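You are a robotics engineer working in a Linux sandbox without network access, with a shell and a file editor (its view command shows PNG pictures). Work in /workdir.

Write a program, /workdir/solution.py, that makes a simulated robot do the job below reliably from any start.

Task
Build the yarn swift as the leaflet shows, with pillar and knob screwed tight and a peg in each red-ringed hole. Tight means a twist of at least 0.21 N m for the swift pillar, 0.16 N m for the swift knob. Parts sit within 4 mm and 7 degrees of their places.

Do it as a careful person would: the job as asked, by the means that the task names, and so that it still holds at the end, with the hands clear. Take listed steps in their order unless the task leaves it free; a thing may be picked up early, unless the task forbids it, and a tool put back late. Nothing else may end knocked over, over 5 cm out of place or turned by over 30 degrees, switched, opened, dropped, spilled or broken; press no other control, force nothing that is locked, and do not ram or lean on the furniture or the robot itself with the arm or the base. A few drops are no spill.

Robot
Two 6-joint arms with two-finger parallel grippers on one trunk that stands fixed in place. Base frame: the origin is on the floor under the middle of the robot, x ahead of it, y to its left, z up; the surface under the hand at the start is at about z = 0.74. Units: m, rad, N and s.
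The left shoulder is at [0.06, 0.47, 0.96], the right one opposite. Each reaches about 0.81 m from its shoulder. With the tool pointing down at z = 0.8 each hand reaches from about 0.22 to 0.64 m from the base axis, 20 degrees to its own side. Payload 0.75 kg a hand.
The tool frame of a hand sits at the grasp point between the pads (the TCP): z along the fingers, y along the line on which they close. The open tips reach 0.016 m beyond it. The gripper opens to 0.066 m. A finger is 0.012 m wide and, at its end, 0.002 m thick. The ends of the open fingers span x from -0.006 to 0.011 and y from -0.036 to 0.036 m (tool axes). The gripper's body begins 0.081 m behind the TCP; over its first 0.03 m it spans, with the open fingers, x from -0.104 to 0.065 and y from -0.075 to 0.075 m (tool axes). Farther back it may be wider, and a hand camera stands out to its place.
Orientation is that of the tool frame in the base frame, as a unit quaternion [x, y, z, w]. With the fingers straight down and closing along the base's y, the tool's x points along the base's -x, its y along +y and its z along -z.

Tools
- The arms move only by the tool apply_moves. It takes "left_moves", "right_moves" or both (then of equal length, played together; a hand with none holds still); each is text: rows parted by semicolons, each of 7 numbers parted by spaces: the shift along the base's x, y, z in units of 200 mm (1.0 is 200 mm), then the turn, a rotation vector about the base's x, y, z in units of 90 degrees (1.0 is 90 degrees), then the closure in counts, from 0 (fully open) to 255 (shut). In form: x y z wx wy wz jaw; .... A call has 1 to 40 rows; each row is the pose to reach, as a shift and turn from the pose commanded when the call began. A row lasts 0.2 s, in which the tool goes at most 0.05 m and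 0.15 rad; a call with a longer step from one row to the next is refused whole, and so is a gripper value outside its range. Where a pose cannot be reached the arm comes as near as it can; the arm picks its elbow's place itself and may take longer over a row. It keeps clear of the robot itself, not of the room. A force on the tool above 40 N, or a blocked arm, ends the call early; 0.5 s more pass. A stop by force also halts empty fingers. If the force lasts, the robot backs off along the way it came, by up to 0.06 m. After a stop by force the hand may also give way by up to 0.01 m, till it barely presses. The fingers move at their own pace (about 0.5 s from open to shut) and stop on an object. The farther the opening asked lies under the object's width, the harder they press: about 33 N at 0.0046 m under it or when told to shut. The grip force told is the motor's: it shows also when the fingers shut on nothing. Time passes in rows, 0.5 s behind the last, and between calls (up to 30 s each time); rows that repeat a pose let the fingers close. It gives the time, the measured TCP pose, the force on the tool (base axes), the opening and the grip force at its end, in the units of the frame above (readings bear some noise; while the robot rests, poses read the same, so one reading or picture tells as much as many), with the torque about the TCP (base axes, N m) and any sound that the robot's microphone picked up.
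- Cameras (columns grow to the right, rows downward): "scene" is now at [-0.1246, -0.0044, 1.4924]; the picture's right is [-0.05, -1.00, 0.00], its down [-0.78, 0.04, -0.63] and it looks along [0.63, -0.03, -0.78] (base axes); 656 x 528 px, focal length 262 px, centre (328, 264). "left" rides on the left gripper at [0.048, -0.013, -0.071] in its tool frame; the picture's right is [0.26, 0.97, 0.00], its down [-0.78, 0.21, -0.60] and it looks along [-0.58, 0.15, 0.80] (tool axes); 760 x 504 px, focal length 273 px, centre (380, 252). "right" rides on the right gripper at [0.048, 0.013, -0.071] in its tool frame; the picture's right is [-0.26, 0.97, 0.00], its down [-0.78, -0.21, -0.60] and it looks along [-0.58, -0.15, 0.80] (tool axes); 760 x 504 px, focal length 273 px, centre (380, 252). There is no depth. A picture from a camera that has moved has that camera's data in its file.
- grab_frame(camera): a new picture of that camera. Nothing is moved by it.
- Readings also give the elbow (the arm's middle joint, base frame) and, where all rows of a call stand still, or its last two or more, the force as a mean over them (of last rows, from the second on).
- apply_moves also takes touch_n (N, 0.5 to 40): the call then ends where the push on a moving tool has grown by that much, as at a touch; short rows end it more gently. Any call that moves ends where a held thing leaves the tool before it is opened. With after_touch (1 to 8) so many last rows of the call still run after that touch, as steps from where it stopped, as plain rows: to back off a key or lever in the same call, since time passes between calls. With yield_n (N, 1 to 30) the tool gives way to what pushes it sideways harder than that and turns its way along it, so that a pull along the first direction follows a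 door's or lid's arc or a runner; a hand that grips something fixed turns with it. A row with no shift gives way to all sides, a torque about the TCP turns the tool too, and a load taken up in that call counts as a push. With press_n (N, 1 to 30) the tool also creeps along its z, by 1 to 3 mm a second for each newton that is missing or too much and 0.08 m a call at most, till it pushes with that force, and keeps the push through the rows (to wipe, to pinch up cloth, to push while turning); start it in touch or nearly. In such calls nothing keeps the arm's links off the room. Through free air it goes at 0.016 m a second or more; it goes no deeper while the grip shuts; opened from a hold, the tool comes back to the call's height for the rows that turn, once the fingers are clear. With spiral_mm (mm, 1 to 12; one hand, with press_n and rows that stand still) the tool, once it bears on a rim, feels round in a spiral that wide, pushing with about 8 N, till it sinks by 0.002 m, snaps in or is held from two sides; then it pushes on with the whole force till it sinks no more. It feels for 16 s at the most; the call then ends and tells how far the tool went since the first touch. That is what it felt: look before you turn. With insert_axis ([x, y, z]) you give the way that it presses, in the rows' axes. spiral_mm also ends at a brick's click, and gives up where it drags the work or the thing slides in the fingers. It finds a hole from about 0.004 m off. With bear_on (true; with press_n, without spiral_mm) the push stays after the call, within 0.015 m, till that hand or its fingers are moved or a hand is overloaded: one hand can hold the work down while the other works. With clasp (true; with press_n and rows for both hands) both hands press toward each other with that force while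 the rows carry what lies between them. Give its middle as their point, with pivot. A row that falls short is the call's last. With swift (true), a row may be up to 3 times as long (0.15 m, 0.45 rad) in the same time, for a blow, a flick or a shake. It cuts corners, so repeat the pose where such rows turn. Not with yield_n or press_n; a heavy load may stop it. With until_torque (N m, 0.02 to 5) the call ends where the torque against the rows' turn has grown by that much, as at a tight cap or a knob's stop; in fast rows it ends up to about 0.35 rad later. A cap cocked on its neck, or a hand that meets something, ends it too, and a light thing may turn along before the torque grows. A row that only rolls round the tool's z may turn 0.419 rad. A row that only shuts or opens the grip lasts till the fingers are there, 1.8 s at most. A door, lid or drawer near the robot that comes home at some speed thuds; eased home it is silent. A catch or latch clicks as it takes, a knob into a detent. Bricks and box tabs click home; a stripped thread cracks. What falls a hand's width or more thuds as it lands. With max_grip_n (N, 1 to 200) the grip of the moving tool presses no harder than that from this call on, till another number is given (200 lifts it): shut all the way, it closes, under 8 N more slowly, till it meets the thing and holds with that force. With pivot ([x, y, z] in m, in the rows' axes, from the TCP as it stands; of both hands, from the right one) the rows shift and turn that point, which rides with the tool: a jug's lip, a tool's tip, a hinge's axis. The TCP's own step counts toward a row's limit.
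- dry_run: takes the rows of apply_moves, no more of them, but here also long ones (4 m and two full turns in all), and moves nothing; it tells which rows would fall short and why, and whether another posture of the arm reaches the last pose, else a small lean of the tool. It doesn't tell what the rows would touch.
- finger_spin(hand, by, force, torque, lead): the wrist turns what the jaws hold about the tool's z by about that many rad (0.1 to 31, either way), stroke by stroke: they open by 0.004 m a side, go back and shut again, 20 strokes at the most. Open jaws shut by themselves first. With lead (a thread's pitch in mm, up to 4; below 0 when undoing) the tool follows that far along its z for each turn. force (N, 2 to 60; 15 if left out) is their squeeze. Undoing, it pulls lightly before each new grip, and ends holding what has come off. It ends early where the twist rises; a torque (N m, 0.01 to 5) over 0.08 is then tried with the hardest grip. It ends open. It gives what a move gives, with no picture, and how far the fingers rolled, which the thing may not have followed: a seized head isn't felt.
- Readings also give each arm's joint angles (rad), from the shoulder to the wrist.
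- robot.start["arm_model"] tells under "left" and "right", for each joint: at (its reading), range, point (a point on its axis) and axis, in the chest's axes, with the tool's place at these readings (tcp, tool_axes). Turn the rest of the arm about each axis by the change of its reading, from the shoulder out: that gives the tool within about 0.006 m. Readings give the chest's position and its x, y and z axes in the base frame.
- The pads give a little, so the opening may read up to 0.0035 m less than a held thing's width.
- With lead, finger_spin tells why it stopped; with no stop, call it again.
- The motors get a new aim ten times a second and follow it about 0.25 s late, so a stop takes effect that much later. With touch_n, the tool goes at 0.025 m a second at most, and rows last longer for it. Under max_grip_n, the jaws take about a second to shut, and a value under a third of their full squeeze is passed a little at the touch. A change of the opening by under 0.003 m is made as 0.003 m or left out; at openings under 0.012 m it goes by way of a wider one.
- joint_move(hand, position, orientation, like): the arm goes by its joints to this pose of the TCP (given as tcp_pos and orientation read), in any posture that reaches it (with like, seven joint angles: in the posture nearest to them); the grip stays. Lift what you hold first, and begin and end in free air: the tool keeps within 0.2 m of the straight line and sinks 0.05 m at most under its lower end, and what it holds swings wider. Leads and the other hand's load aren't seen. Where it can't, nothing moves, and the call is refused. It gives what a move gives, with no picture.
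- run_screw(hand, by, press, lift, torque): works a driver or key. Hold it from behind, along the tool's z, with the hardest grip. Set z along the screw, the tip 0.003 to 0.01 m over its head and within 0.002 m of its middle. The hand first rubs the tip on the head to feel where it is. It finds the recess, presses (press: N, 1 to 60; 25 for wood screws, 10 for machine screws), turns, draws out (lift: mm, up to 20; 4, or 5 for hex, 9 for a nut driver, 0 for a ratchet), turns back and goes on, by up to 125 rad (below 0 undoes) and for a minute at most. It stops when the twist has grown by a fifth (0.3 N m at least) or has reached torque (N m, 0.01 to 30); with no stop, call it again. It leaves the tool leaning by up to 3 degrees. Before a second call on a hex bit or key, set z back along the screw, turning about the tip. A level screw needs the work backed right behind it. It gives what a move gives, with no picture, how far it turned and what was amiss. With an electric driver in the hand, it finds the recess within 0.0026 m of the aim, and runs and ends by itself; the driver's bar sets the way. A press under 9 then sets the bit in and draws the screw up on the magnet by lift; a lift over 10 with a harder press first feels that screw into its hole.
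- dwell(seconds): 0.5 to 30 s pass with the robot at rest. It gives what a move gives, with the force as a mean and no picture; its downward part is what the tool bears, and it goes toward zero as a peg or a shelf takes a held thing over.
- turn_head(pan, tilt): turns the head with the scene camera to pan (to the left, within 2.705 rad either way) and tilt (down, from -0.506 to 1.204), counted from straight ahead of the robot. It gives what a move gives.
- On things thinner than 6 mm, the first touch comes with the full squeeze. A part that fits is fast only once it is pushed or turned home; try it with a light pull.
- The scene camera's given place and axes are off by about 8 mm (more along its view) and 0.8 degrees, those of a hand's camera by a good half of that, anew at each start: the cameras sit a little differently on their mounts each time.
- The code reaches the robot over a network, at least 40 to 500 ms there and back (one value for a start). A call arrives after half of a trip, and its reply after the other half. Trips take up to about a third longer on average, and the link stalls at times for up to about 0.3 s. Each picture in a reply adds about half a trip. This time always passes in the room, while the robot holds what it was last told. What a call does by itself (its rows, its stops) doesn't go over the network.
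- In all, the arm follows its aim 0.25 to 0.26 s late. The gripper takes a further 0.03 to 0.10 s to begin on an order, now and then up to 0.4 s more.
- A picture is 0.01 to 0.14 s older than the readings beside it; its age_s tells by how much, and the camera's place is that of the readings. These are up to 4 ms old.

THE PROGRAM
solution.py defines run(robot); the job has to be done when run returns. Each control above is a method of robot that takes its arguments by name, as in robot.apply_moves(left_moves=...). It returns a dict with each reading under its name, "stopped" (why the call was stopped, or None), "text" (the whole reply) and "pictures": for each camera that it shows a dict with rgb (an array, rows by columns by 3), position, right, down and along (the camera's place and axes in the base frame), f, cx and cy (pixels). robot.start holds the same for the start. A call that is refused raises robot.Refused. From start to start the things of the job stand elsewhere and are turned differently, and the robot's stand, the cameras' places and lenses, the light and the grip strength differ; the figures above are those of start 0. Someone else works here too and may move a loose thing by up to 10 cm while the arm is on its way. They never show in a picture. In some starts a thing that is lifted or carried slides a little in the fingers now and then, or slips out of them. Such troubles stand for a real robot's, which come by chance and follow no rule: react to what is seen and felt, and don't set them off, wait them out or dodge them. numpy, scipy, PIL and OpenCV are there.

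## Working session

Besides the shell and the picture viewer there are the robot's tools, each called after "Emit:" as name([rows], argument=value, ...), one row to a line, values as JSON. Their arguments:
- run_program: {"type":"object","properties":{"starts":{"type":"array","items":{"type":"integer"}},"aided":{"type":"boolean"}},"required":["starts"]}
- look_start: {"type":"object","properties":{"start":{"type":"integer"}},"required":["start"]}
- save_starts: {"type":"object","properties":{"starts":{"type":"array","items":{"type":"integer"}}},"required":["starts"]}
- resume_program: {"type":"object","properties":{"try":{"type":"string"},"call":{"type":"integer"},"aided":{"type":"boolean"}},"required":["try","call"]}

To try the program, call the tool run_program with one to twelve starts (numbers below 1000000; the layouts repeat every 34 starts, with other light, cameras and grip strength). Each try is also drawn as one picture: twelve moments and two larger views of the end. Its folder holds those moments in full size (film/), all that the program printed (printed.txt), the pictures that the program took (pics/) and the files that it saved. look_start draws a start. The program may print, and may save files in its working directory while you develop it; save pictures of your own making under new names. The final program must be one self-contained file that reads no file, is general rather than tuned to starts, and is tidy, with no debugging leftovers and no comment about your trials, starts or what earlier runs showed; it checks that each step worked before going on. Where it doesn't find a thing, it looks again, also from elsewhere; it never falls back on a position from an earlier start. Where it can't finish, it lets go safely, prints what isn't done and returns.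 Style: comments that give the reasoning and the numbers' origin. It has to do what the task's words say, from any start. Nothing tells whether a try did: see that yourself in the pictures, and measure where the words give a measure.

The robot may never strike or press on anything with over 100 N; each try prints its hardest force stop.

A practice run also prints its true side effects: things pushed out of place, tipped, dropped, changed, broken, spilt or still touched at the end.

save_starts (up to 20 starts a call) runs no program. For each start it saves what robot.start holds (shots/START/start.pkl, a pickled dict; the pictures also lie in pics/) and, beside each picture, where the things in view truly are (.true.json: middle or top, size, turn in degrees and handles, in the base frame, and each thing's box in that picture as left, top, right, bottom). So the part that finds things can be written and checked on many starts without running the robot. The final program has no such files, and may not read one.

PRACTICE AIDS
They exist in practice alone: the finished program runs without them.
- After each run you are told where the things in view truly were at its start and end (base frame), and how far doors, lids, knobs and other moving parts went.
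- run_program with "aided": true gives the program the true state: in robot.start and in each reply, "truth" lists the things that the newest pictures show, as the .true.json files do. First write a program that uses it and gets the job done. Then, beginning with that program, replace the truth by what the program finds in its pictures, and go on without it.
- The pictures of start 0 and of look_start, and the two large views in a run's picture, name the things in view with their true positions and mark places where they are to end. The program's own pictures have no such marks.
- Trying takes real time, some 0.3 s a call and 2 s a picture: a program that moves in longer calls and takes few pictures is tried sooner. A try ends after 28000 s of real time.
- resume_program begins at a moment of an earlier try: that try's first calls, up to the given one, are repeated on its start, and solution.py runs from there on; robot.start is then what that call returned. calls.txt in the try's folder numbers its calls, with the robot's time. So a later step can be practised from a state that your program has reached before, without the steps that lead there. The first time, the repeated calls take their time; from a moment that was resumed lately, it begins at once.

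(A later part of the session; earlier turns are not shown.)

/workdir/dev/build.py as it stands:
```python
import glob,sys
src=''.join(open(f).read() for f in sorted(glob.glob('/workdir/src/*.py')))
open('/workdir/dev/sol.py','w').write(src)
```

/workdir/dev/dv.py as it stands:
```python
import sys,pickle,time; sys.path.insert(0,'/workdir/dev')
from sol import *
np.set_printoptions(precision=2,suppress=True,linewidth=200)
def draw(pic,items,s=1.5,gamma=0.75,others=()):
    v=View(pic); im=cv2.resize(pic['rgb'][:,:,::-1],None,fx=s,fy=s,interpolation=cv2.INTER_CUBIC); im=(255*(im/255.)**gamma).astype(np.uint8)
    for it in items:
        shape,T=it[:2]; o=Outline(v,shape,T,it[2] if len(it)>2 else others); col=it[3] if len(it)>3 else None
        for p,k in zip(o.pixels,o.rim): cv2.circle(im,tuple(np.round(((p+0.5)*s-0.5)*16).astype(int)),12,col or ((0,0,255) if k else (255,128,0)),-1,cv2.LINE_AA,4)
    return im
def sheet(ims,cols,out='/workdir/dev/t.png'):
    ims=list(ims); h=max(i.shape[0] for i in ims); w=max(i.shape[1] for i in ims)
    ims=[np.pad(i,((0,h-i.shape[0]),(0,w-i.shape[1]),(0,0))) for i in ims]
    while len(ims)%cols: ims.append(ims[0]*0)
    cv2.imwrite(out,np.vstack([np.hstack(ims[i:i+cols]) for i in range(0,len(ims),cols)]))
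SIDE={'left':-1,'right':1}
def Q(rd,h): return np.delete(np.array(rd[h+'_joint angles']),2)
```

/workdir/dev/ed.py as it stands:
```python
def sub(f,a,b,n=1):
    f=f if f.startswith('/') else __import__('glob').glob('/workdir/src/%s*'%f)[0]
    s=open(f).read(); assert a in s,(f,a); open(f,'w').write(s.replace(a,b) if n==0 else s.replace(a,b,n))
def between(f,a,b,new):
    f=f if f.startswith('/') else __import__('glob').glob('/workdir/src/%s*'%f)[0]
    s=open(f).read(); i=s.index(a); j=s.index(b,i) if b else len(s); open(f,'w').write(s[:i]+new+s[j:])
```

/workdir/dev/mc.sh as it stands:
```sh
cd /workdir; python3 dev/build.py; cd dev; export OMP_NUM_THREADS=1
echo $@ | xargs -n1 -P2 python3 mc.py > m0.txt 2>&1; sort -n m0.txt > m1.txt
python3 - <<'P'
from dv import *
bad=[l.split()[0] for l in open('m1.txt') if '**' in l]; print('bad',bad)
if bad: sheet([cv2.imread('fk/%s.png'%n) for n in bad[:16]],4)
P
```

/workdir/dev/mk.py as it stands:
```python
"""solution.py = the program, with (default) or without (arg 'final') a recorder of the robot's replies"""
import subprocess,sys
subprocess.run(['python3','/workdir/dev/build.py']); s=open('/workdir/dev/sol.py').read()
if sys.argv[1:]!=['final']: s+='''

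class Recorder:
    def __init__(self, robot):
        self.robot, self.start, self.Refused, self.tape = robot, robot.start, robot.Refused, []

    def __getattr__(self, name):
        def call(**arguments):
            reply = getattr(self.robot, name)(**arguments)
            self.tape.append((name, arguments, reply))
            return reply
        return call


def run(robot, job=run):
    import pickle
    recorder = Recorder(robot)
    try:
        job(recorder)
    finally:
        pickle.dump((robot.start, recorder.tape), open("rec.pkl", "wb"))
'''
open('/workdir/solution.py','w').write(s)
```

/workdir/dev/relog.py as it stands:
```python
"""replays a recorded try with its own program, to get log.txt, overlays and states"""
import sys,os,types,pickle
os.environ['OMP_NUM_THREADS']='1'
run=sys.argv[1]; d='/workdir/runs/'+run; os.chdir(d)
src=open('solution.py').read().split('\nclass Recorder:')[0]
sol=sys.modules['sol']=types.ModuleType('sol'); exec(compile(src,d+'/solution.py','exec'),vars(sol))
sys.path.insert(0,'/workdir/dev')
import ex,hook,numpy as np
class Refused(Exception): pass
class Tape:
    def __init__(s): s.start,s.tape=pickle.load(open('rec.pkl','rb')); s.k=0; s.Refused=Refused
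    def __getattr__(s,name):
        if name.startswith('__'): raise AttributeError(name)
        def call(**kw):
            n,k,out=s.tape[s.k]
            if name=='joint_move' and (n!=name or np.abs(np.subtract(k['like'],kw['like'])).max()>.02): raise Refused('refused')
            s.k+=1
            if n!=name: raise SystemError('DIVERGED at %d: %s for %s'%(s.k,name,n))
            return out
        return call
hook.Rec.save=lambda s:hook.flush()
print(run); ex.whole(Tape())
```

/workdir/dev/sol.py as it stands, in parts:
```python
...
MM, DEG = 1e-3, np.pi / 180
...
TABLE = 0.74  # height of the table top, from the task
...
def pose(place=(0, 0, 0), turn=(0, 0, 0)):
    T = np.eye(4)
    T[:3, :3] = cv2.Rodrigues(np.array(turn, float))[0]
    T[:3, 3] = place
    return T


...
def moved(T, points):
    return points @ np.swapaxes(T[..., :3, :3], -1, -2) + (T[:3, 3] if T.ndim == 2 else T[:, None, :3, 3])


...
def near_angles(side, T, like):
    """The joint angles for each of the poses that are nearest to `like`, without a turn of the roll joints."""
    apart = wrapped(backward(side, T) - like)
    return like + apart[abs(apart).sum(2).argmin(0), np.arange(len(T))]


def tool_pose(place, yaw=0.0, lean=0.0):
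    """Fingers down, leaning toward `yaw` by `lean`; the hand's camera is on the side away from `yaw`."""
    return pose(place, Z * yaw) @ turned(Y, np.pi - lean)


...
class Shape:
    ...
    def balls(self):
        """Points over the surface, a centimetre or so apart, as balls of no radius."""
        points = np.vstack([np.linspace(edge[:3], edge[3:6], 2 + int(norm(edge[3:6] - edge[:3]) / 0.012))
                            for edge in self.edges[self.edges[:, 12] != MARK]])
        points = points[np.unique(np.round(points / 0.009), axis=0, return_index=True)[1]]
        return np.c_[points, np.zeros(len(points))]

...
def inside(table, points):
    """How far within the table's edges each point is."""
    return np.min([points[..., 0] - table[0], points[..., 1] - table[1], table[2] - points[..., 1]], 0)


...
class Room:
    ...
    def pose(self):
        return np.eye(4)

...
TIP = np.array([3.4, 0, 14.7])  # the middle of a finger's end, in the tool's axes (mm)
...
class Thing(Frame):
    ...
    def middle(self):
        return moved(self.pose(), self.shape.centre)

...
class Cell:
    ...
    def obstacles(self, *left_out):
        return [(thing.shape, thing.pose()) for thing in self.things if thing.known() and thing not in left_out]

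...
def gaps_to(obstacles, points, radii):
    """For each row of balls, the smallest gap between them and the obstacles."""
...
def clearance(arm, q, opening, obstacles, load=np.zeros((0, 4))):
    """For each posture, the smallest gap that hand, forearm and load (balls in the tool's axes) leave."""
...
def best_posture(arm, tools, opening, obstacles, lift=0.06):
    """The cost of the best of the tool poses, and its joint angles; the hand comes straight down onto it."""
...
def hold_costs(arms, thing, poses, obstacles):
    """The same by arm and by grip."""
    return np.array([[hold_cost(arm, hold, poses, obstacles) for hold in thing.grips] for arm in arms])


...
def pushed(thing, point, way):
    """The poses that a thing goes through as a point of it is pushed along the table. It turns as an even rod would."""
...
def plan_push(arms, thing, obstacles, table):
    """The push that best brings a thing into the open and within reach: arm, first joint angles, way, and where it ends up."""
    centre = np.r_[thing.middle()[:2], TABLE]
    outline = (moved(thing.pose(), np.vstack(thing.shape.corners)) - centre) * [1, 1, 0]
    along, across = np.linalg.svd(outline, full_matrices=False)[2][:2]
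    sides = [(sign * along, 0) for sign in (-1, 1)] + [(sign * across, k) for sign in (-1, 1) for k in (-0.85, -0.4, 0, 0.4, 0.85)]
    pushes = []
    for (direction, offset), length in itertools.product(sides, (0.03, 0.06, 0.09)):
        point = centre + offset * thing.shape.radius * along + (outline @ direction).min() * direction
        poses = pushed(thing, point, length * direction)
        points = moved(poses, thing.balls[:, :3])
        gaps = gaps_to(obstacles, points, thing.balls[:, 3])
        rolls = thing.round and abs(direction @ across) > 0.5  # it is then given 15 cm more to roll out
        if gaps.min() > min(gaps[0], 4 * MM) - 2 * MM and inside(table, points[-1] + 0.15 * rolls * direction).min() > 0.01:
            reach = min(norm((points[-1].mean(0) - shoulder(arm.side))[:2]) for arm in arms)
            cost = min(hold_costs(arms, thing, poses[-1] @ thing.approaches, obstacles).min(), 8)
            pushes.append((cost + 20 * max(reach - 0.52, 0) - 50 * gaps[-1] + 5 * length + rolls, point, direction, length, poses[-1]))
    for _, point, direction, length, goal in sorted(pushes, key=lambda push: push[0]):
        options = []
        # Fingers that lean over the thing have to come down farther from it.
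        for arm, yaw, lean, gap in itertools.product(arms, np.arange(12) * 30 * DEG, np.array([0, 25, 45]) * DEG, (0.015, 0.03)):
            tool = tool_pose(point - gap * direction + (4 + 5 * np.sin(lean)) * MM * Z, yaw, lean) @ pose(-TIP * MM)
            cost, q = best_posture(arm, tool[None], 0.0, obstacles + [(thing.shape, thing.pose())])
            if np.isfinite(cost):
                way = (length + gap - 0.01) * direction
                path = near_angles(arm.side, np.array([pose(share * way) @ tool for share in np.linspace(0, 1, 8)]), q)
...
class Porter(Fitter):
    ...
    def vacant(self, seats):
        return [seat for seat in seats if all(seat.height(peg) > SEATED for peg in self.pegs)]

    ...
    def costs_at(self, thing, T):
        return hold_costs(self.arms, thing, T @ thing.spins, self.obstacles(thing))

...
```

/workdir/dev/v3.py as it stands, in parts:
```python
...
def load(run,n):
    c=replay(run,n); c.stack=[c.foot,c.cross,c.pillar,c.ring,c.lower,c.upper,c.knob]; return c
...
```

View /workdir/dev/t.png

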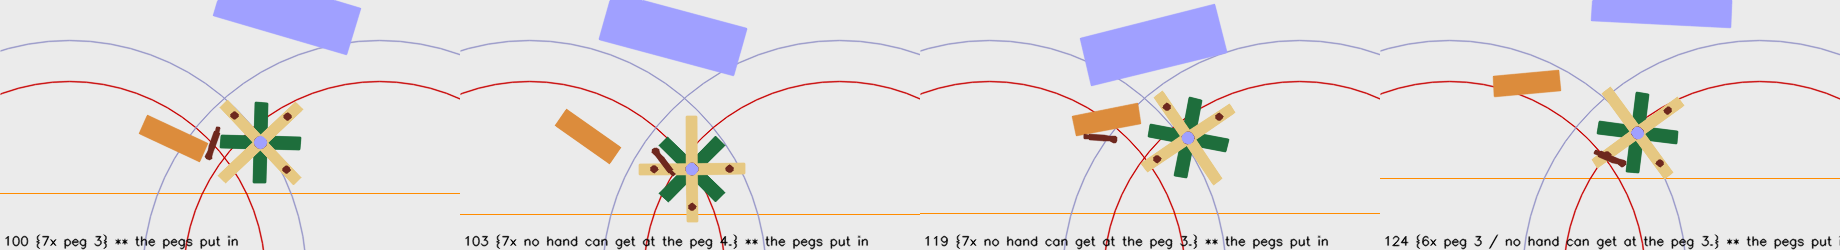

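```bash
cd /workdir/dev; export OMP_NUM_THREADS=1; cat > v5.py <<'E'
from mc import *
np.set_printoptions(linewidth=200,precision=3,suppress=True)
for seed,k in ((100,2),(124,2),(119,2),(103,3)):
    c=pickle.load(open('fk/%d.pkl'%seed,'rb')); t=c.pegs[k]; ob=c.obstacles(t)
    print(seed,t.middle(),t.pose()[:3,2],'gap',gaps_to(ob,moved(t.pose(),t.balls[:,:3])[None],t.balls[:,3]))
    print(' free cost',hold_costs(c.arms,t,t.pose()@t.approaches,[]))
    print(' cost',hold_costs(c.arms,t,t.pose()@t.approaches,ob))
    print(' last',[c.costs_at(t,h.pose()).min(1) for h in c.vacant(c.holes)])
    try:
        arm,q,way,goal=plan_push(c.arms,t,ob,c.table); print(' push',arm.name,way,moved(goal,t.shape.centre),goal[:3,2],hold_costs(c.arms,t,goal@t.approaches,ob).min())
    except Trouble as e: print(e)
E
python3 v5.py
```

```text
100 [0.468 0.035 0.748] [-0.95   0.311  0.014] gap [0.008]
 free cost [[  inf   inf   inf 1.068   inf 1.234   inf]
 [  inf   inf   inf   inf   inf   inf   inf]]
 cost [[inf inf inf inf inf inf inf]
 [inf inf inf inf inf inf inf]]
 last [array([0.188, 0.191])]
 push left [-0.033  0.011 -0.   ] [0.439 0.045 0.748] [-0.95   0.311  0.014] inf
124 [ 0.422 -0.016  0.748] [-0.391 -0.92   0.014] gap [0.007]
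 free cost [[  inf   inf   inf   inf   inf   inf   inf]
 [  inf   inf   inf 2.02    inf 2.08  1.203]]
 cost [[inf inf inf inf inf inf inf]
 [inf inf inf inf inf inf inf]]
 last [array([0.775, 0.198])]
no hand can get at the peg 3
119 [0.484 0.135 0.748] [-0.089 -0.996  0.014] gap [0.002]
 free cost [[  inf   inf   inf   inf   inf   inf 0.574]
 [  inf   inf   inf   inf   inf   inf   inf]]
 cost [[inf inf inf inf inf inf inf]
 [inf inf inf inf inf inf inf]]
 last [array([1.05 , 0.273])]
no hand can get at the peg 3
103 [0.41  0.064 0.748] [0.795 0.606 0.014] gap [0.009]
 free cost [[  inf   inf   inf 0.879   inf 1.159 0.548]
 [  inf   inf   inf   inf   inf   inf   inf]]
 cost [[inf inf inf inf inf inf inf]
 [inf inf inf inf inf inf inf]]
 last [array([0.289, 0.168])]
no hand can get at the peg 4
```

```bash
cd /workdir/dev; export OMP_NUM_THREADS=1; cat > v5.py <<'E'
from mc import *
np.set_printoptions(linewidth=200,precision=3,suppress=True)
for seed,k in ((119,2),(103,3),(124,2)):
    c=pickle.load(open('fk/%d.pkl'%seed,'rb')); thing=t=c.pegs[k]; obstacles=ob=c.obstacles(t); arms=c.arms
    centre = np.r_[thing.middle()[:2], TABLE]
    outline = (moved(thing.pose(), np.vstack(thing.shape.corners)) - centre) * [1, 1, 0]
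    along, across = np.linalg.svd(outline, full_matrices=False)[2][:2]
    sides = [(sign * along, 0) for sign in (-1, 1)] + [(sign * across, k) for sign in (-1, 1) for k in (-0.85,0, 0.85)]
    print(seed)
    for direction,offset in sides:
        point = centre + offset * thing.shape.radius * along + (outline @ direction).min() * direction
        poses = pushed(thing, point, .06 * direction); gaps = gaps_to(obstacles, moved(poses, thing.balls[:, :3]), thing.balls[:, 3])
        best=[]
        for arm, yaw, lean, gap in itertools.product(arms, np.arange(12) * 30 * DEG, np.array([0, 25, 45]) * DEG, (0.015, 0.03)):
            tool = tool_pose(point - gap * direction + (4 + 5 * np.sin(lean)) * MM * Z, yaw, lean) @ pose(-TIP * MM)
            cost, q = best_posture(arm, tool[None], 0.0, obstacles + [(thing.shape, thing.pose())])
            if np.isfinite(cost):
                way = (.03 + gap - 0.01) * direction
                path = near_angles(arm.side, np.array([pose(share * way) @ tool for share in np.linspace(0, 1, 8)]), q)
                best.append((round(clearance(arm, path, 0.0, obstacles).min()*1000,1),arm.name,round(yaw/DEG),round(lean/DEG)))
        print(direction.round(2),offset,(gaps*1000).round(),sorted(best)[-3:])
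E
python3 v5.py
```

```text
119
[0.09 1.   0.  ] 0 [ 2. -1. -3. -4. -4. -3. -4.] [(np.float64(10.0), 'left', 300, 45), (np.float64(10.0), 'left', 330, 45), (np.float64(10.0), 'left', 330, 45)]
[-0.09 -1.   -0.  ] 0 [ 2.  5.  8. 10. 13. 16. 19.] [(np.float64(-6.6), 'left', 240, 45), (np.float64(-6.1), 'left', 270, 45), (np.float64(-2.6), 'left', 300, 45)]
[-1.    0.09  0.  ] -0.85 [ 2. 13. 17. 13.  9.  7.  6.] []
[-1.    0.09  0.  ] 0 [ 2. 12. 21. 31. 40. 40. 40.] []
[-1.    0.09  0.  ] 0.85 [ 2. -2. -5. -7. -7. -7. -4.] [(np.float64(0.7), 'left', 30, 25), (np.float64(2.3), 'left', 300, 25), (np.float64(4.0), 'left', 0, 25)]
[ 1.   -0.09 -0.  ] -0.85 [ 2. -7. -9. -9. -9. -9. -9.] [(np.float64(-5.8), 'left', 330, 45), (np.float64(-5.1), 'left', 300, 45), (np.float64(-5.1), 'left', 300, 45)]
[ 1.   -0.09 -0.  ] 0 [ 2. -7. -8. -9. -9. -9. -9.] [(np.float64(5.8), 'left', 0, 45), (np.float64(5.9), 'left', 330, 45), (np.float64(5.9), 'left', 330, 45)]
[ 1.   -0.09 -0.  ] 0.85 [ 2.  6.  4. -6. -6. -8. -8.] [(np.float64(10.0), 'left', 330, 25), (np.float64(10.0), 'left', 330, 45), (np.float64(10.0), 'left', 330, 45)]
103
[-0.8  -0.61 -0.  ] 0 [  9.  -1. -10. -10.  -9.  -9.  -9.] [(np.float64(-9.7), 'left', 270, 45), (np.float64(-3.9), 'left', 240, 45), (np.float64(-3.9), 'left', 240, 45)]
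[0.8  0.61 0.  ] 0 [ 9. 11. 14. 15. 13. 14. 14.] []
[-0.61  0.8   0.  ] -0.85 [9. 9. 6. 4. 3. 4. 6.] []
[-0.61  0.8   0.  ] 0 [ 9. 10. 11. 13. 14. 15. 17.] []
[-0.61  0.8   0.  ] 0.85 [ 9.  7.  8. 11. 13. 11. 11.] []
[ 0.61 -0.8  -0.  ] -0.85 [  9.   9.   8.  -3.  -9. -10. -10.] []
[ 0.61 -0.8  -0.  ] 0 [  9.   3.  -6. -10. -10.  -9.  -9.] []
[ 0.61 -0.8  -0.  ] 0.85 [  9.   3.  -6. -10. -10. -10.  -9.] [(np.float64(1.9), 'left', 240, 45), (np.float64(1.9), 'left', 240, 45), (np.float64(3.3), 'left', 210, 45)]
124
[0.39 0.92 0.  ] 0 [ 7. 17. 26. 36. 40. 40. 40.] []
[-0.39 -0.92 -0.  ] 0 [ 7. -3. -8. -8. -8. -9. -8.] [(np.float64(-8.3), 'left', 240, 45), (np.float64(-7.3), 'left', 270, 45), (np.float64(-7.3), 'left', 270, 45)]
[ 0.92 -0.39 -0.  ] -0.85 [ 7.  7.  9. 12. 15.  7. -1.] [(np.float64(-18.0), 'right', 0, 45), (np.float64(-15.2), 'left', 330, 45), (np.float64(-3.3), 'left', 270, 45)]
[ 0.92 -0.39 -0.  ] 0 [ 7.  4.  2. -1. -4. -5. -7.] [(np.float64(-18.0), 'left', 0, 45), (np.float64(-18.0), 'right', 0, 45), (np.float64(-15.8), 'right', 30, 45)]
[ 0.92 -0.39 -0.  ] 0.85 [7. 6. 5. 5. 4. 3. 1.] [(np.float64(-3.0), 'left', 0, 45), (np.float64(-3.0), 'right', 0, 45), (np.float64(-3.0), 'right', 0, 45)]
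[-0.92  0.39  0.  ] -0.85 [ 7.  5.  5.  8. 12. 19. 25.] []
[-0.92  0.39  0.  ] 0 [ 7. 10. 12. 15. 18. 22. 29.] []
[-0.92  0.39  0.  ] 0.85 [ 7. 12. 16. 19. 23. 26. 29.] []
```

```bash
cd /workdir/dev; export OMP_NUM_THREADS=1; python3 - <<'E'
from ed import *
sub('60',"itertools.product(sides, (0.03, 0.06, 0.09))","itertools.product(sides, (0.03, 0.06, 0.09, 0.13))")
sub('60',"""        if gaps.min() > min(gaps[0], 4 * MM) - 2 * MM and inside(table, points[-1] + 0.15 * rolls * direction).min() > 0.01:
""","""        grazes = gaps.min() < min(gaps[0], 4 * MM) - 2 * MM  # a round thing then slides along what it meets
        if (not grazes or thing.round and gaps.min() > -5 * MM) and inside(table, points[-1] + 0.15 * rolls * direction).min() > 0.01:
""")
sub('60',"""            pushes.append((cost + 20 * max(reach - 0.52, 0) - 50 * gaps[-1] + 5 * length + rolls, point, direction, length, poses[-1]))
""","""            cost += 20 * max(reach - 0.52, 0) - 50 * gaps[-1] + 5 * length + rolls + 3 * grazes
            pushes.append((cost, point, direction, length, poses[-1]))
""")
E
time bash mc.sh 100 119 124 103; cat m1.txt | cut -c1-600
```

```text
bad ['100', '103']
100 51s hub [ 0.47 -0.11] ?lower Rlower+20 Rfoot+0 Rcross+0 Rpillar-42 DROP Rpillar+55 Lring+35 Rlower+0 Rupper+0 Rknob+35 Rp4+40 Lp1+55 Lp2+40 Lp3+25 DROP PUSHp3 PUSHp3 PUSHp3 PUSHp3 PUSHp3 PUSHp3 PUSHp3 PUSHp3 PUSHp3 PUSHp3 PUSHp3 PUSHp3 PUSHp3 PUSHp3 PUSHp3 PUSHp3 PUSHp3 PUSHp3 PUSHp3 PUSHp3 PUSHp3 {7x peg 3} ** the pegs put in
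103 41s hub [ 0.39 -0.02] moved:cross Rpillar-90 Lfoot+20 Rcross+0 Rpillar+55(2.8) Lring+20 Rlower+0 Rupper+0 Lknob+20 Lp4+40 DROP Lp1+40 Lp2+25 Lp3+25 PUSHp4 PUSHp4 PUSHp4 PUSHp4 PUSHp4 PUSHp4 PUSHp4 {7x no hand can get at the peg 4.} ** the pegs put in
119 21s hub [ 0.48 -0.13] Rpillar+55 Rcross+0 Rpillar+0 Rring+20 Rlower+0 Rupper+0 Lknob+50 Rlower+0 Rlower+0 Lp1+55 Rp4+40 Lp3+55 DROP Lp2+25 PUSHp3 Lp3-90(2.5)
124 31s hub [ 0.5 -0.1] ?lower ?upper moved:upper Rupper+20 Rfoot+0 Rcross+20 Rpillar+999(3.0) Rpillar+55 Rring+35 Rlower+0 Rupper+0 DROP Rupper+0 Lknob+50 Lp3+40 Rp3+25 DROP Lp1+55 DROP Lp2+55 Lp4+25 PUSHp1 Lp1-90 Rp1+40 PUSHp3 PUSHp3 PUSHp3 Rp4+25 Lp4+25 Lp3-90 DROP PUSHp3 PUSHp3 Lp3-90 {1x peg 3} Lp4+25 Lp4+25
real	1m33.653s
user	2m24.125s
sys	0m1.111s
```

```bash
cd /workdir; export OMP_NUM_THREADS=1; python3 dev/mk.py; python3 -c "import solution" && cp -r src src_039 && rm -rf runs/037*/st; cd dev; (PD=0.04 nohup python3 mc.py 226 294 $(seq 400 460) > m2.txt 2>&1 &)
```

```text
(no output)
```

Emit:
run_program(starts=[120,89,91,100,76,68,69,72,73,74,75,77])

```text
start 120: the program ran to its end; ended at 1237 s after 708 calls; force stops 0; side effects: none; picture: runs/039_start120/film.png
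truly, at the start (base frame, m): 
truly, at the end (base frame, m): studded swift foot middle [0.398, -0.081, 0.757], turned -84.0 degrees; cross foot middle [0.398, -0.081, 0.751], turned 6.0 degrees; swift arm middle [0.398, -0.081, 0.83], turned 139.0 degrees; swift arm middle [0.398, -0.082, 0.83], turned 49.0 degrees; yarn peg middle [0.323, -0.168, 0.872], turned -42.0 degrees; yarn peg middle [0.312, -0.006, 0.872], turned -86.0 degrees; yarn peg middle [0.484, -0.156, 0.872], turned 26.0 degrees; yarn peg middle [0.473, 0.005, 0.872], turned 142.0 degrees; swift pillar middle [0.398, -0.081, 0.807], turned 57.0 degrees; swift knob middle [0.398, -0.081, 0.852], turned -156.0 degrees; peg block middle [0.424, 0.26, 0.75], turned -60.0 degrees
Done: the feet crossed.
Done: the pillar screwed tight.
Done: the ring put on.
Done: the lower arm put on.
Done: the upper arm put on.
Done: the knob screwed tight.
Done: the arms set to their angle.
Done: the pegs put in.
Done: the arms' angle checked.
The yarn swift is built.

start 89: the program ran to its end; ended at 927 s after 629 calls; force stops 0; side effects: none; picture: runs/039_start89/film.png
truly, at the start (base frame, m): studded swift foot middle [0.492, -0.039, 0.757], turned 59.0 degrees; cross foot middle [0.54, -0.436, 0.751], turned 10.0 degrees; bearing ring middle [0.421, 0.299, 0.744], turned 130.0 degrees; swift arm middle [0.347, -0.136, 0.749], turned 95.0 degrees; swift arm middle [0.447, -0.345, 0.749], turned -6.0 degrees; yarn peg middle [0.566, 0.267, 0.793], turned -72.0 degrees; yarn peg middle [0.582, 0.219, 0.793], turned -72.0 degrees; yarn peg middle [0.597, 0.172, 0.793], turned -72.0 degrees; yarn peg middle [0.612, 0.124, 0.793], turned -72.0 degrees; swift pillar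 middle [0.321, 0.119, 0.756], turned 18.0 degrees; swift knob middle [0.504, 0.494, 0.752], turned 48.0 degrees; peg block middle [0.589, 0.195, 0.75], turned -72.0 degrees
truly, at the end (base frame, m): studded swift foot middle [0.398, -0.057, 0.757], turned 25.0 degrees; cross foot middle [0.398, -0.057, 0.751], turned 115.0 degrees; swift arm middle [0.398, -0.057, 0.83], turned 69.0 degrees; swift arm middle [0.398, -0.057, 0.83], turned -21.0 degrees; yarn peg middle [0.291, -0.017, 0.872], turned -95.0 degrees; yarn peg middle [0.439, 0.049, 0.872], turned -172.0 degrees; yarn peg middle [0.357, -0.164, 0.872], turned -170.0 degrees; yarn peg middle [0.504, -0.098, 0.872], turned -162.0 degrees; swift pillar middle [0.398, -0.057, 0.807], turned 47.0 degrees; swift knob middle [0.398, -0.057, 0.852], turned 110.0 degrees
Done: the feet crossed.
Done: the pillar screwed tight.
Done: the ring put on.
Done: the lower arm put on.
Done: the upper arm put on.
Done: the knob screwed tight.
Done: the arms set to their angle.
Done: the pegs put in.
Done: the arms' angle checked.
The yarn swift is built.

start 91: the program ran to its end; ended at 1303 s after 722 calls; force stops 0; side effects: none; picture: runs/039_start91/film.png
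truly, at the start (base frame, m): 
truly, at the end (base frame, m): studded swift foot middle [0.373, 0.021, 0.757], turned -150.0 degrees; cross foot middle [0.373, 0.021, 0.751], turned 122.0 degrees; bearing ring middle [0.373, 0.02, 0.817], turned -42.0 degrees; swift arm middle [0.348, 0.326, 0.749], turned -111.0 degrees; swift arm middle [0.374, 0.021, 0.828], turned -110.0 degrees; yarn peg middle [0.56, 0.369, 0.793], turned -116.0 degrees; yarn peg middle [0.538, 0.324, 0.793], turned -116.0 degrees; yarn peg middle [0.516, 0.279, 0.793], turned -116.0 degrees; yarn peg middle [0.494, 0.234, 0.793], turned -116.0 degrees; swift pillar middle [0.373, 0.021, 0.807], turned -8.0 degrees; swift knob middle [0.624, 0.112, 0.752], turned 133.0 degrees; peg block middle [0.527, 0.302, 0.75], turned -116.0 degrees
Done: the feet crossed.
Done: the pillar screwed tight.
Done: the ring put on.
Trouble: the right camera does not show the lower arm where it should be.
Done: the lower arm put on.
Trouble: the left camera does not show the lower arm where it should be.
Trouble: the left camera does not show the lower arm where it should be.
Trouble: the left camera does not show the upper arm where it should be.
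Trouble: the left camera does not show the lower arm where it should be.
Trouble: the left camera does not show the upper arm where it should be.
Trouble: the left camera does not show the lower arm where it should be.
Trouble: the left camera does not show the upper arm where it should be.
Trouble: the left camera does not show the lower arm where it should be.
Not done: the upper arm put on, the knob screwed tight, the arms set to their angle, the pegs put in, the arms' angle checked.

start 100: the program ran to its end; ended at 1209 s after 730 calls; force stops 0; side effects: none; picture: runs/039_start100/film.png
truly, at the start (base frame, m): 
truly, at the end (base frame, m): studded swift foot middle [0.455, -0.131, 0.757], turned 56.0 degrees; cross foot middle [0.455, -0.131, 0.751], turned 146.0 degrees; swift arm middle [0.455, -0.131, 0.83], turned -78.0 degrees; swift arm middle [0.454, -0.131, 0.83], turned -168.0 degrees; yarn peg middle [0.343, -0.155, 0.872], turned -64.0 degrees; yarn peg middle [0.566, -0.108, 0.872], turned 161.0 degrees; yarn peg middle [0.478, -0.243, 0.872], turned 105.0 degrees; yarn peg middle [0.431, -0.02, 0.872], turned -153.0 degrees; swift pillar middle [0.455, -0.131, 0.807], turned 133.0 degrees; swift knob middle [0.455, -0.131, 0.852], turned 59.0 degrees
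Done: the feet crossed.
Done: the pillar screwed tight.
Done: the ring put on.
Done: the lower arm put on.
Done: the upper arm put on.
Done: the knob screwed tight.
Done: the arms set to their angle.
Done: the pegs put in.
Done: the arms' angle checked.
The yarn swift is built.

start 76: the program ran to its end; ended at 947 s after 629 calls; force stops 0; side effects: none; picture: runs/039_start76/film.png
truly, at the start (base frame, m): studded swift foot middle [0.459, 0.177, 0.757], turned -9.0 degrees; cross foot middle [0.436, -0.371, 0.751], turned 11.0 degrees; bearing ring middle [0.275, 0.349, 0.744], turned -126.0 degrees; swift arm middle [0.575, -0.063, 0.749], turned 127.0 degrees; swift arm middle [0.468, -0.243, 0.749], turned 0.0 degrees; yarn peg middle [0.577, 0.4, 0.793], turned -64.0 degrees; yarn peg middle [0.599, 0.355, 0.793], turned -64.0 degrees; yarn peg middle [0.62, 0.31, 0.793], turned -64.0 degrees; yarn peg middle [0.642, 0.265, 0.793], turned -64.0 degrees; swift pillar middle [0.363, 0.341, 0.756], turned -132.0 degrees; swift knob middle [0.436, 0.502, 0.752], turned -117.0 degrees; peg block middle [0.61, 0.333, 0.75], turned -64.0 degrees
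truly, at the end (base frame, m): studded swift foot middle [0.371, 0.045, 0.757], turned -39.0 degrees; cross foot middle [0.371, 0.045, 0.751], turned 52.0 degrees; swift arm middle [0.371, 0.046, 0.83], turned -175.0 degrees; swift arm middle [0.371, 0.046, 0.83], turned -85.0 degrees; yarn peg middle [0.485, 0.056, 0.872], turned -38.0 degrees; yarn peg middle [0.258, 0.035, 0.872], turned -69.0 degrees; yarn peg middle [0.361, 0.159, 0.872], turned -6.0 degrees; yarn peg middle [0.382, -0.068, 0.872], turned 174.0 degrees; swift pillar middle [0.371, 0.045, 0.807], turned 37.0 degrees; swift knob middle [0.371, 0.045, 0.852], turned 179.0 degrees; peg block middle [0.609, 0.334, 0.75], turned -64.0 degrees
Done: the feet crossed.
Done: the pillar screwed tight.
Done: the ring put on.
Done: the lower arm put on.
Done: the upper arm put on.
Done: the knob screwed tight.
Done: the arms set to their angle.
Done: the pegs put in.
Done: the arms' angle checked.
The yarn swift is built.

start 68: the program ran to its end; ended at 1140 s after 660 calls; force stops 0; side effects: none; picture: runs/039_start68/film.png
truly, at the start (base frame, m): studded swift foot middle [0.486, -0.092, 0.757], turned -106.0 degrees; cross foot middle [0.535, -0.443, 0.751], turned 25.0 degrees; bearing ring middle [0.531, 0.363, 0.744], turned -52.0 degrees; swift arm middle [0.635, -0.111, 0.749], turned -101.0 degrees; swift arm middle [0.54, -0.321, 0.749], turned 2.0 degrees; yarn peg middle [0.716, 0.29, 0.793], turned -127.0 degrees; yarn peg middle [0.687, 0.25, 0.793], turned -127.0 degrees; yarn peg middle [0.657, 0.21, 0.793], turned -127.0 degrees; yarn peg middle [0.627, 0.17, 0.793], turned -127.0 degrees; swift pillar middle [0.475, 0.11, 0.756], turned 151.0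 degrees; swift knob middle [0.41, 0.236, 0.752], turned 153.0 degrees; peg block middle [0.672, 0.23, 0.75], turned -127.0 degrees
truly, at the end (base frame, m): studded swift foot middle [0.443, -0.098, 0.757], turned -102.0 degrees; cross foot middle [0.443, -0.097, 0.751], turned 168.0 degrees; swift arm middle [0.443, -0.098, 0.83], turned -57.0 degrees; swift arm middle [0.443, -0.098, 0.83], turned 33.0 degrees; yarn peg middle [0.348, -0.16, 0.872], turned -152.0 degrees; yarn peg middle [0.506, -0.193, 0.872], turned 127.0 degrees; yarn peg middle [0.539, -0.036, 0.872], turned -117.0 degrees; yarn peg middle [0.381, -0.003, 0.872], turned -157.0 degrees; swift pillar middle [0.443, -0.098, 0.807], turned 170.0 degrees; swift knob middle [0.443, -0.098, 0.852], turned -20.0 degrees
Done: the feet crossed.
Done: the pillar screwed tight.
Done: the ring put on.
Done: the lower arm put on.
Done: the upper arm put on.
Done: the knob screwed tight.
Done: the arms set to their angle.
Done: the pegs put in.
Done: the arms' angle checked.
The yarn swift is built.

start 69: the program ran to its end; ended at 1012 s after 647 calls; force stops 0; side effects: none; picture: runs/039_start69/film.png
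truly, at the start (base frame, m): 
truly, at the end (base frame, m): studded swift foot middle [0.38, -0.037, 0.757], turned -115.0 degrees; cross foot middle [0.381, -0.037, 0.751], turned 156.0 degrees; swift arm middle [0.381, -0.037, 0.83], turned 108.0 degrees; swift arm middle [0.38, -0.037, 0.83], turned -162.0 degrees; yarn peg middle [0.416, -0.145, 0.872], turned -41.0 degrees; yarn peg middle [0.345, 0.072, 0.872], turned -160.0 degrees; yarn peg middle [0.272, -0.073, 0.872], turned 90.0 degrees; yarn peg middle [0.489, -0.001, 0.872], turned 125.0 degrees; swift pillar middle [0.38, -0.037, 0.807], turned 150.0 degrees; swift knob middle [0.38, -0.037, 0.852], turned -112.0 degrees; peg block middle [0.475, 0.3, 0.75], turned -124.0 degrees
Done: the feet crossed.
Done: the pillar screwed tight.
Done: the ring put on.
Done: the lower arm put on.
Done: the upper arm put on.
Done: the knob screwed tight.
Done: the arms set to their angle.
Done: the pegs put in.
Done: the arms' angle checked.
The yarn swift is built.

start 72: the program ran to its end; ended at 990 s after 658 calls; force stops 0; side effects: none; picture: runs/039_start72/film.png
truly, at the start (base frame, m): studded swift foot middle [0.422, 0.009, 0.757], turned -106.0 degrees; cross foot middle [0.378, -0.375, 0.751], turned 22.0 degrees; bearing ring middle [0.571, 0.546, 0.744], turned -44.0 degrees; swift arm middle [0.416, -0.188, 0.749], turned -15.0 degrees; swift arm middle [0.45, -0.28, 0.749], turned 0.0 degrees; yarn peg middle [0.428, 0.38, 0.793], turned -90.0 degrees; yarn peg middle [0.428, 0.33, 0.793], turned -90.0 degrees; yarn peg middle [0.428, 0.28, 0.793], turned -90.0 degrees; yarn peg middle [0.429, 0.23, 0.793], turned -90.0 degrees; swift pillar middle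 [0.566, 0.148, 0.756], turned 73.0 degrees; swift knob middle [0.34, 0.313, 0.752], turned -124.0 degrees; peg block middle [0.428, 0.305, 0.75], turned -90.0 degrees
truly, at the end (base frame, m): studded swift foot middle [0.364, 0.04, 0.757], turned 38.0 degrees; cross foot middle [0.364, 0.04, 0.751], turned -51.0 degrees; swift arm middle [0.364, 0.04, 0.83], turned -99.0 degrees; swift arm middle [0.364, 0.04, 0.83], turned 171.0 degrees; yarn peg middle [0.346, -0.073, 0.872], turned -65.0 degrees; yarn peg middle [0.476, 0.022, 0.872], turned -45.0 degrees; yarn peg middle [0.251, 0.058, 0.872], turned -66.0 degrees; yarn peg middle [0.382, 0.153, 0.872], turned 18.0 degrees; swift pillar middle [0.364, 0.04, 0.807], turned 4.0 degrees; swift knob middle [0.364, 0.04, 0.852], turned -152.0 degrees; peg block middle [0.428, 0.304, 0.75], turned -90.0 degrees
Done: the feet crossed.
Done: the pillar screwed tight.
Done: the ring put on.
Done: the lower arm put on.
Done: the upper arm put on.
Done: the knob screwed tight.
Done: the arms set to their angle.
Done: the pegs put in.
Done: the arms' angle checked.
The yarn swift is built.

start 73: the program ran to its end; ended at 1115 s after 661 calls; force stops 0; side effects: none; picture: runs/039_start73/film.png
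truly, at the start (base frame, m): studded swift foot middle [0.387, -0.013, 0.757], turned 89.0 degrees; cross foot middle [0.462, -0.478, 0.751], turned 20.0 degrees; bearing ring middle [0.302, 0.141, 0.744], turned 4.0 degrees; swift arm middle [0.434, -0.327, 0.749], turned 2.0 degrees; swift arm middle [0.473, -0.384, 0.749], turned 0.0 degrees; yarn peg middle [0.4, 0.383, 0.793], turned -68.0 degrees; yarn peg middle [0.418, 0.336, 0.793], turned -68.0 degrees; yarn peg middle [0.437, 0.29, 0.793], turned -68.0 degrees; yarn peg middle [0.455, 0.243, 0.793], turned -68.0 degrees; swift pillar middle [0.306, 0.347, 0.756], turned -113.0 degrees; swift knob middle [0.454, 0.147, 0.752], turned -117.0 degrees; peg block middle [0.428, 0.313, 0.75], turned -68.0 degrees
truly, at the end (base frame, m): studded swift foot middle [0.372, -0.032, 0.757], turned 84.0 degrees; cross foot middle [0.372, -0.032, 0.751], turned 174.0 degrees; swift arm middle [0.372, -0.032, 0.83], turned -51.0 degrees; swift arm middle [0.372, -0.032, 0.83], turned 39.0 degrees; yarn peg middle [0.46, 0.041, 0.872], turned -48.0 degrees; yarn peg middle [0.3, 0.057, 0.872], turned 113.0 degrees; yarn peg middle [0.284, -0.104, 0.872], turned 116.0 degrees; yarn peg middle [0.443, -0.121, 0.872], turned 140.0 degrees; swift pillar middle [0.372, -0.032, 0.807], turned -178.0 degrees; swift knob middle [0.372, -0.032, 0.852], turned -146.0 degrees; peg block middle [0.426, 0.316, 0.75], turned -69.0 degrees
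Done: the feet crossed.
Done: the pillar screwed tight.
Done: the ring put on.
Done: the lower arm put on.
Done: the upper arm put on.
Done: the knob screwed tight.
Done: the arms set to their angle.
Done: the pegs put in.
Done: the arms' angle checked.
The yarn swift is built.

start 74: the program ran to its end; ended at 1089 s after 680 calls; force stops 0; side effects: none; picture: runs/039_start74/film.png
truly, at the start (base frame, m): studded swift foot middle [0.482, -0.136, 0.757], turned 7.0 degrees; cross foot middle [0.618, -0.458, 0.751], turned 9.0 degrees; bearing ring middle [0.481, 0.394, 0.744], turned -143.0 degrees; swift arm middle [0.575, -0.283, 0.749], turned -3.0 degrees; swift arm middle [0.53, -0.366, 0.749], turned 3.0 degrees; yarn peg middle [0.592, 0.335, 0.793], turned -88.0 degrees; yarn peg middle [0.594, 0.285, 0.793], turned -88.0 degrees; yarn peg middle [0.595, 0.235, 0.793], turned -88.0 degrees; yarn peg middle [0.597, 0.185, 0.793], turned -88.0 degrees; swift pillar middle [0.485, 0.129, 0.756], turned 23.0 degrees; swift knob middle [0.474, 0.033, 0.752], turned -158.0 degrees
truly, at the end (base frame, m): studded swift foot middle [0.447, -0.092, 0.757], turned -111.0 degrees; cross foot middle [0.447, -0.092, 0.751], turned 159.0 degrees; swift arm middle [0.447, -0.092, 0.83], turned -66.0 degrees; swift arm middle [0.447, -0.092, 0.83], turned 24.0 degrees; yarn peg middle [0.343, -0.138, 0.872], turned -52.0 degrees; yarn peg middle [0.552, -0.046, 0.872], turned -169.0 degrees; yarn peg middle [0.493, -0.197, 0.872], turned -77.0 degrees; yarn peg middle [0.401, 0.012, 0.872], turned -113.0 degrees; swift pillar middle [0.447, -0.092, 0.807], turned 132.0 degrees; swift knob middle [0.447, -0.092, 0.852],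 turned -100.0 degrees
Done: the feet crossed.
Done: the pillar screwed tight.
Done: the ring put on.
Done: the lower arm put on.
Done: the upper arm put on.
Done: the knob screwed tight.
Done: the arms set to their angle.
Done: the pegs put in.
Done: the arms' angle checked.
The yarn swift is built.

start 75: the program ran to its end; ended at 1150 s after 682 calls; force stops 0; side effects: none; picture: runs/039_start75/film.png
truly, at the start (base frame, m): 
truly, at the end (base frame, m): studded swift foot middle [0.381, -0.089, 0.757], turned 137.0 degrees; cross foot middle [0.382, -0.089, 0.751], turned 47.0 degrees; bearing ring middle [0.381, -0.09, 0.816], turned -86.0 degrees; swift arm middle [0.382, -0.089, 0.83], turned -179.0 degrees; swift arm middle [0.382, -0.089, 0.83], turned 91.0 degrees; yarn peg middle [0.383, -0.203, 0.872], turned -12.0 degrees; yarn peg middle [0.38, 0.025, 0.872], turned 126.0 degrees; yarn peg middle [0.268, -0.091, 0.872], turned 91.0 degrees; yarn peg middle [0.496, -0.087, 0.872], turned 164.0 degrees; swift pillar middle [0.381, -0.089, 0.807], turned 157.0 degrees; swift knob middle [0.381, -0.089, 0.852], turned 8.0 degrees; peg block middle [0.513, 0.319, 0.75], turned -63.0 degrees
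Trouble: the right arm did not get there: stopped in row 6 (right hand): the held thing left the tool; the commanded pose is now the measured one.
Done: the feet crossed.
Done: the pillar screwed tight.
Done: the ring put on.
Done: the lower arm put on.
Done: the upper arm put on.
Done: the knob screwed tight.
Done: the arms set to their angle.
Done: the pegs put in.
Done: the arms' angle checked.
The yarn swift is built.

start 77: the program ran to its end; ended at 590 s after 338 calls; force stops 0; side effects: none; picture: runs/039_start77/film.png
truly, at the start (base frame, m): studded swift foot middle [0.445, 0.078, 0.757], turned -168.0 degrees; cross foot middle [0.567, -0.429, 0.751], turned 4.0 degrees; bearing ring middle [0.308, 0.256, 0.744], turned -18.0 degrees; swift arm middle [0.431, -0.089, 0.749], turned -14.0 degrees; swift arm middle [0.441, -0.3, 0.749], turned 18.0 degrees; yarn peg middle [0.616, 0.309, 0.793], turned -84.0 degrees; yarn peg middle [0.621, 0.26, 0.793], turned -84.0 degrees; yarn peg middle [0.626, 0.21, 0.793], turned -84.0 degrees; yarn peg middle [0.631, 0.16, 0.793], turned -84.0 degrees; swift pillar middle [0.444, 0.191, 0.756], turned -137.0 degrees; swift knob middle [0.517, 0.335, 0.752], turned 165.0 degrees; peg block middle [0.623, 0.235, 0.75], turned -84.0 degrees
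truly, at the end (base frame, m): 
Trouble: the left camera does not show the studded foot where it should be.
Trouble: the left camera does not show the studded foot where it should be.
Trouble: the right camera does not show the studded foot where it should be.
Trouble: the right camera does not show the cross foot where it should be.
Trouble: the right camera does not show the cross foot where it should be.
Trouble: the right camera does not show the cross foot where it should be.
Trouble: the right camera does not show the cross foot where it should be.
Trouble: the right camera does not show the cross foot where it should be.
Not done: the feet crossed, the pillar screwed tight, the ring put on, the lower arm put on, the upper arm put on, the knob screwed tight, the arms set to their angle, the pegs put in, the arms' angle checked.
```

```bash
cd /workdir; export OMP_NUM_THREADS=1; cut -c1-330 dev/m2.txt | grep -c . ; grep '\*\*' dev/m2.txt | cut -c1-500; pgrep -f mc.py; (python3 dev/relog.py 039_start91 > /dev/null 2>&1 & python3 dev/relog.py 039_start77 >/dev/null 2>&1; wait); cat dev/lg.sh; dev/lg.sh 039_start77 200 | head -150
```

```text
63
226 24s hub [ 0.49 -0.1 ] ?lower ?upper Rupper-25 Rfoot+0 Rcross+20 PUSHpillar PUSHpillar PUSHpillar PUSHpillar PUSHpillar PUSHpillar PUSHpillar PUSHpillar {8x no hand can get at the pillar.} ** the pillar screwed tight
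294 20s hub [ 0.48 -0.12] ?lower ?upper moved:lower Rupper-25 Lupper+20(2.4)~8 Rfoot+0 Rcross+20 Rpillar+999(3.0) Rpillar+55 DROP Rpillar+55 Rring+35 Rlower+0 {8x upper arm} ** the upper arm put on
427 21s hub [ 0.46 -0.11] Rfoot+0 Rcross+0 Lpillar+55(3.2)~14 Rring+0 Rlower+0 Rupper+0 Lknob+50 Rlower+0 Lp4+40 Rp4+25 DROP Lp2+25 Rp2+25 Lp1+25 Lp3+25 PUSHp4 PUSHp4 PUSHp4 PUSHp4 PUSHp4 PUSHp4 PUSHp4 PUSHp4 {7x no hand can get at the peg 4.} ** the pegs put in
428 49s hub [0.39 0.  ] moved:lower Rknob+0 Lfoot+0 Rcross+0 Lpillar+999(2.4) Lpillar+55 Lring+35 Rlower+0 Rupper+0 Rknob+0 Lupper+0 Rlower+0 Lp1+40 Lp4+25 Lp3+25 DROP Lp2+10 PUSHp3 PUSHp3 PUSHp3 PUSHp3 PUSHp3 PUSHp3 PUSHp3 {7x no hand can get at the peg 3.} ** the pegs put in
430 39s hub [ 0.49 -0.1 ] ?lower ?upper moved:upper Rupper+20 Rfoot+0 Rcross+20 {2x upper arm / there is no place to put down the upper arm.} PUSHpillar PUSHpillar PUSHpillar PUSHpillar PUSHpillar PUSHpillar PUSHpillar PUSHpillar {8x no hand can get at the pillar.} ** the pillar screwed tight
#!/bin/bash
# brief log: lg.sh run [from-line-pattern]
grep -v "^   look" /workdir/runs/$1/log.txt | sed 's/np.float64//g' | cut -c1-${2:-150}
>> find #5 t=7 studded foot
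>> find #9 t=15 cross foot
>> find #14 t=22 lower arm
>> find #17 t=26 upper arm
>> find #20 t=31 peg block
>> find #24 t=37 pillar
>> find #27 t=41 knob
>> find #30 t=46 bearing ring
   site [0.39 0.02] 31 foot studded foot at [431.8  72.3 737.5] yaw -168.6 tilt 0.7
>> clasp #33 t=51 left studded foot grip(lean 0 at [34.  0. 22.])
Trouble: the left camera does not show the studded foot where it should be.
>> free_hands #37 t=69 
>> find #42 t=78 studded foot
   site [0.39 0.02] 120 foot studded foot at [369.5 108.7 740. ] yaw 9.9 tilt 0.0
>> clasp #45 t=82 left studded foot grip(lean 0 at [-30.   0.  22.])
   shut 35.4 miss [ 1.1 -0.6  0.9 -1.2 -2.2 -2.2]
>> put_down #54 t=107 left T[389.  18. 740.] z[0. 0. 1.]
Trouble: the left camera does not show the studded foot where it should be.
>> free_hands #62 t=124 
>> find #68 t=134 studded foot
   site [0.39 0.02] -57 foot studded foot at [393.3  19.8 740. ] yaw -57.5 tilt 0.2
>> clasp #72 t=140 right cross foot grip(lean 0 at [34.  0. 22.])
   shut 35.4 miss [ 0.1  1.4  1.   7.2 -0.2  0.6]
>> insert #85 t=170 right seat(studded foot [394.  20. 740.])
Trouble: the right camera does not show the studded foot where it should be.
>> free_hands #87 t=179 
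>> put_away #90 t=185 right
>> put_down #90 t=185 right T[ 443. -172.  740.] z[0. 0. 1.]
Trouble: the right camera does not show the cross foot where it should be.
>> free_hands #97 t=203 
>> find #102 t=211 studded foot
>> find #106 t=217 cross foot
>> clasp #144 t=278 right cross foot grip(lean 0 at [-30.   0.  22.])
Trouble: the right camera does not show the cross foot where it should be.
>> free_hands #147 t=283 
>> find #152 t=291 cross foot
>> clasp #190 t=351 right cross foot grip(lean 0 at [34.  0. 22.])
Trouble: the right camera does not show the cross foot where it should be.
>> free_hands #194 t=357 
>> find #199 t=366 cross foot
>> find #237 t=426 lower arm
>> clear_away #240 t=430 lower arm
>> clasp #240 t=430 right lower arm grip(lean 0 at [34.  0. 22.])
   shut 29.3 miss [-0.8 -0.2 -0.9 -0.6  4.7  2. ]
>> put_away #251 t=448 right
>> put_down #251 t=448 right T[ 436. -388.  740.] z[0. 0. 1.]
>> clasp #259 t=466 right cross foot grip(lean 20 at [-35.   0.  22.])
Trouble: the right camera does not show the cross foot where it should be.
>> free_hands #262 t=470 
>> find #267 t=478 studded foot
>> find #271 t=484 cross foot
>> find #311 t=547 lower arm
>> find #314 t=552 upper arm
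>> find #317 t=557 peg block
>> find #321 t=563 pillar
>> find #324 t=566 knob
>> find #327 t=570 bearing ring
>> clasp #330 t=574 right cross foot grip(lean 0 at [-30.   0.  22.])
Trouble: the right camera does not show the cross foot where it should be.
== checkpoint 334 t=581
>> free_hands #334 t=581 
Not done: the feet crossed, the pillar screwed tight, the ring put on, the lower arm put on, the upper arm put on, the knob screwed tight, the arms set to their angle, the pegs put in, the arms' angle
```

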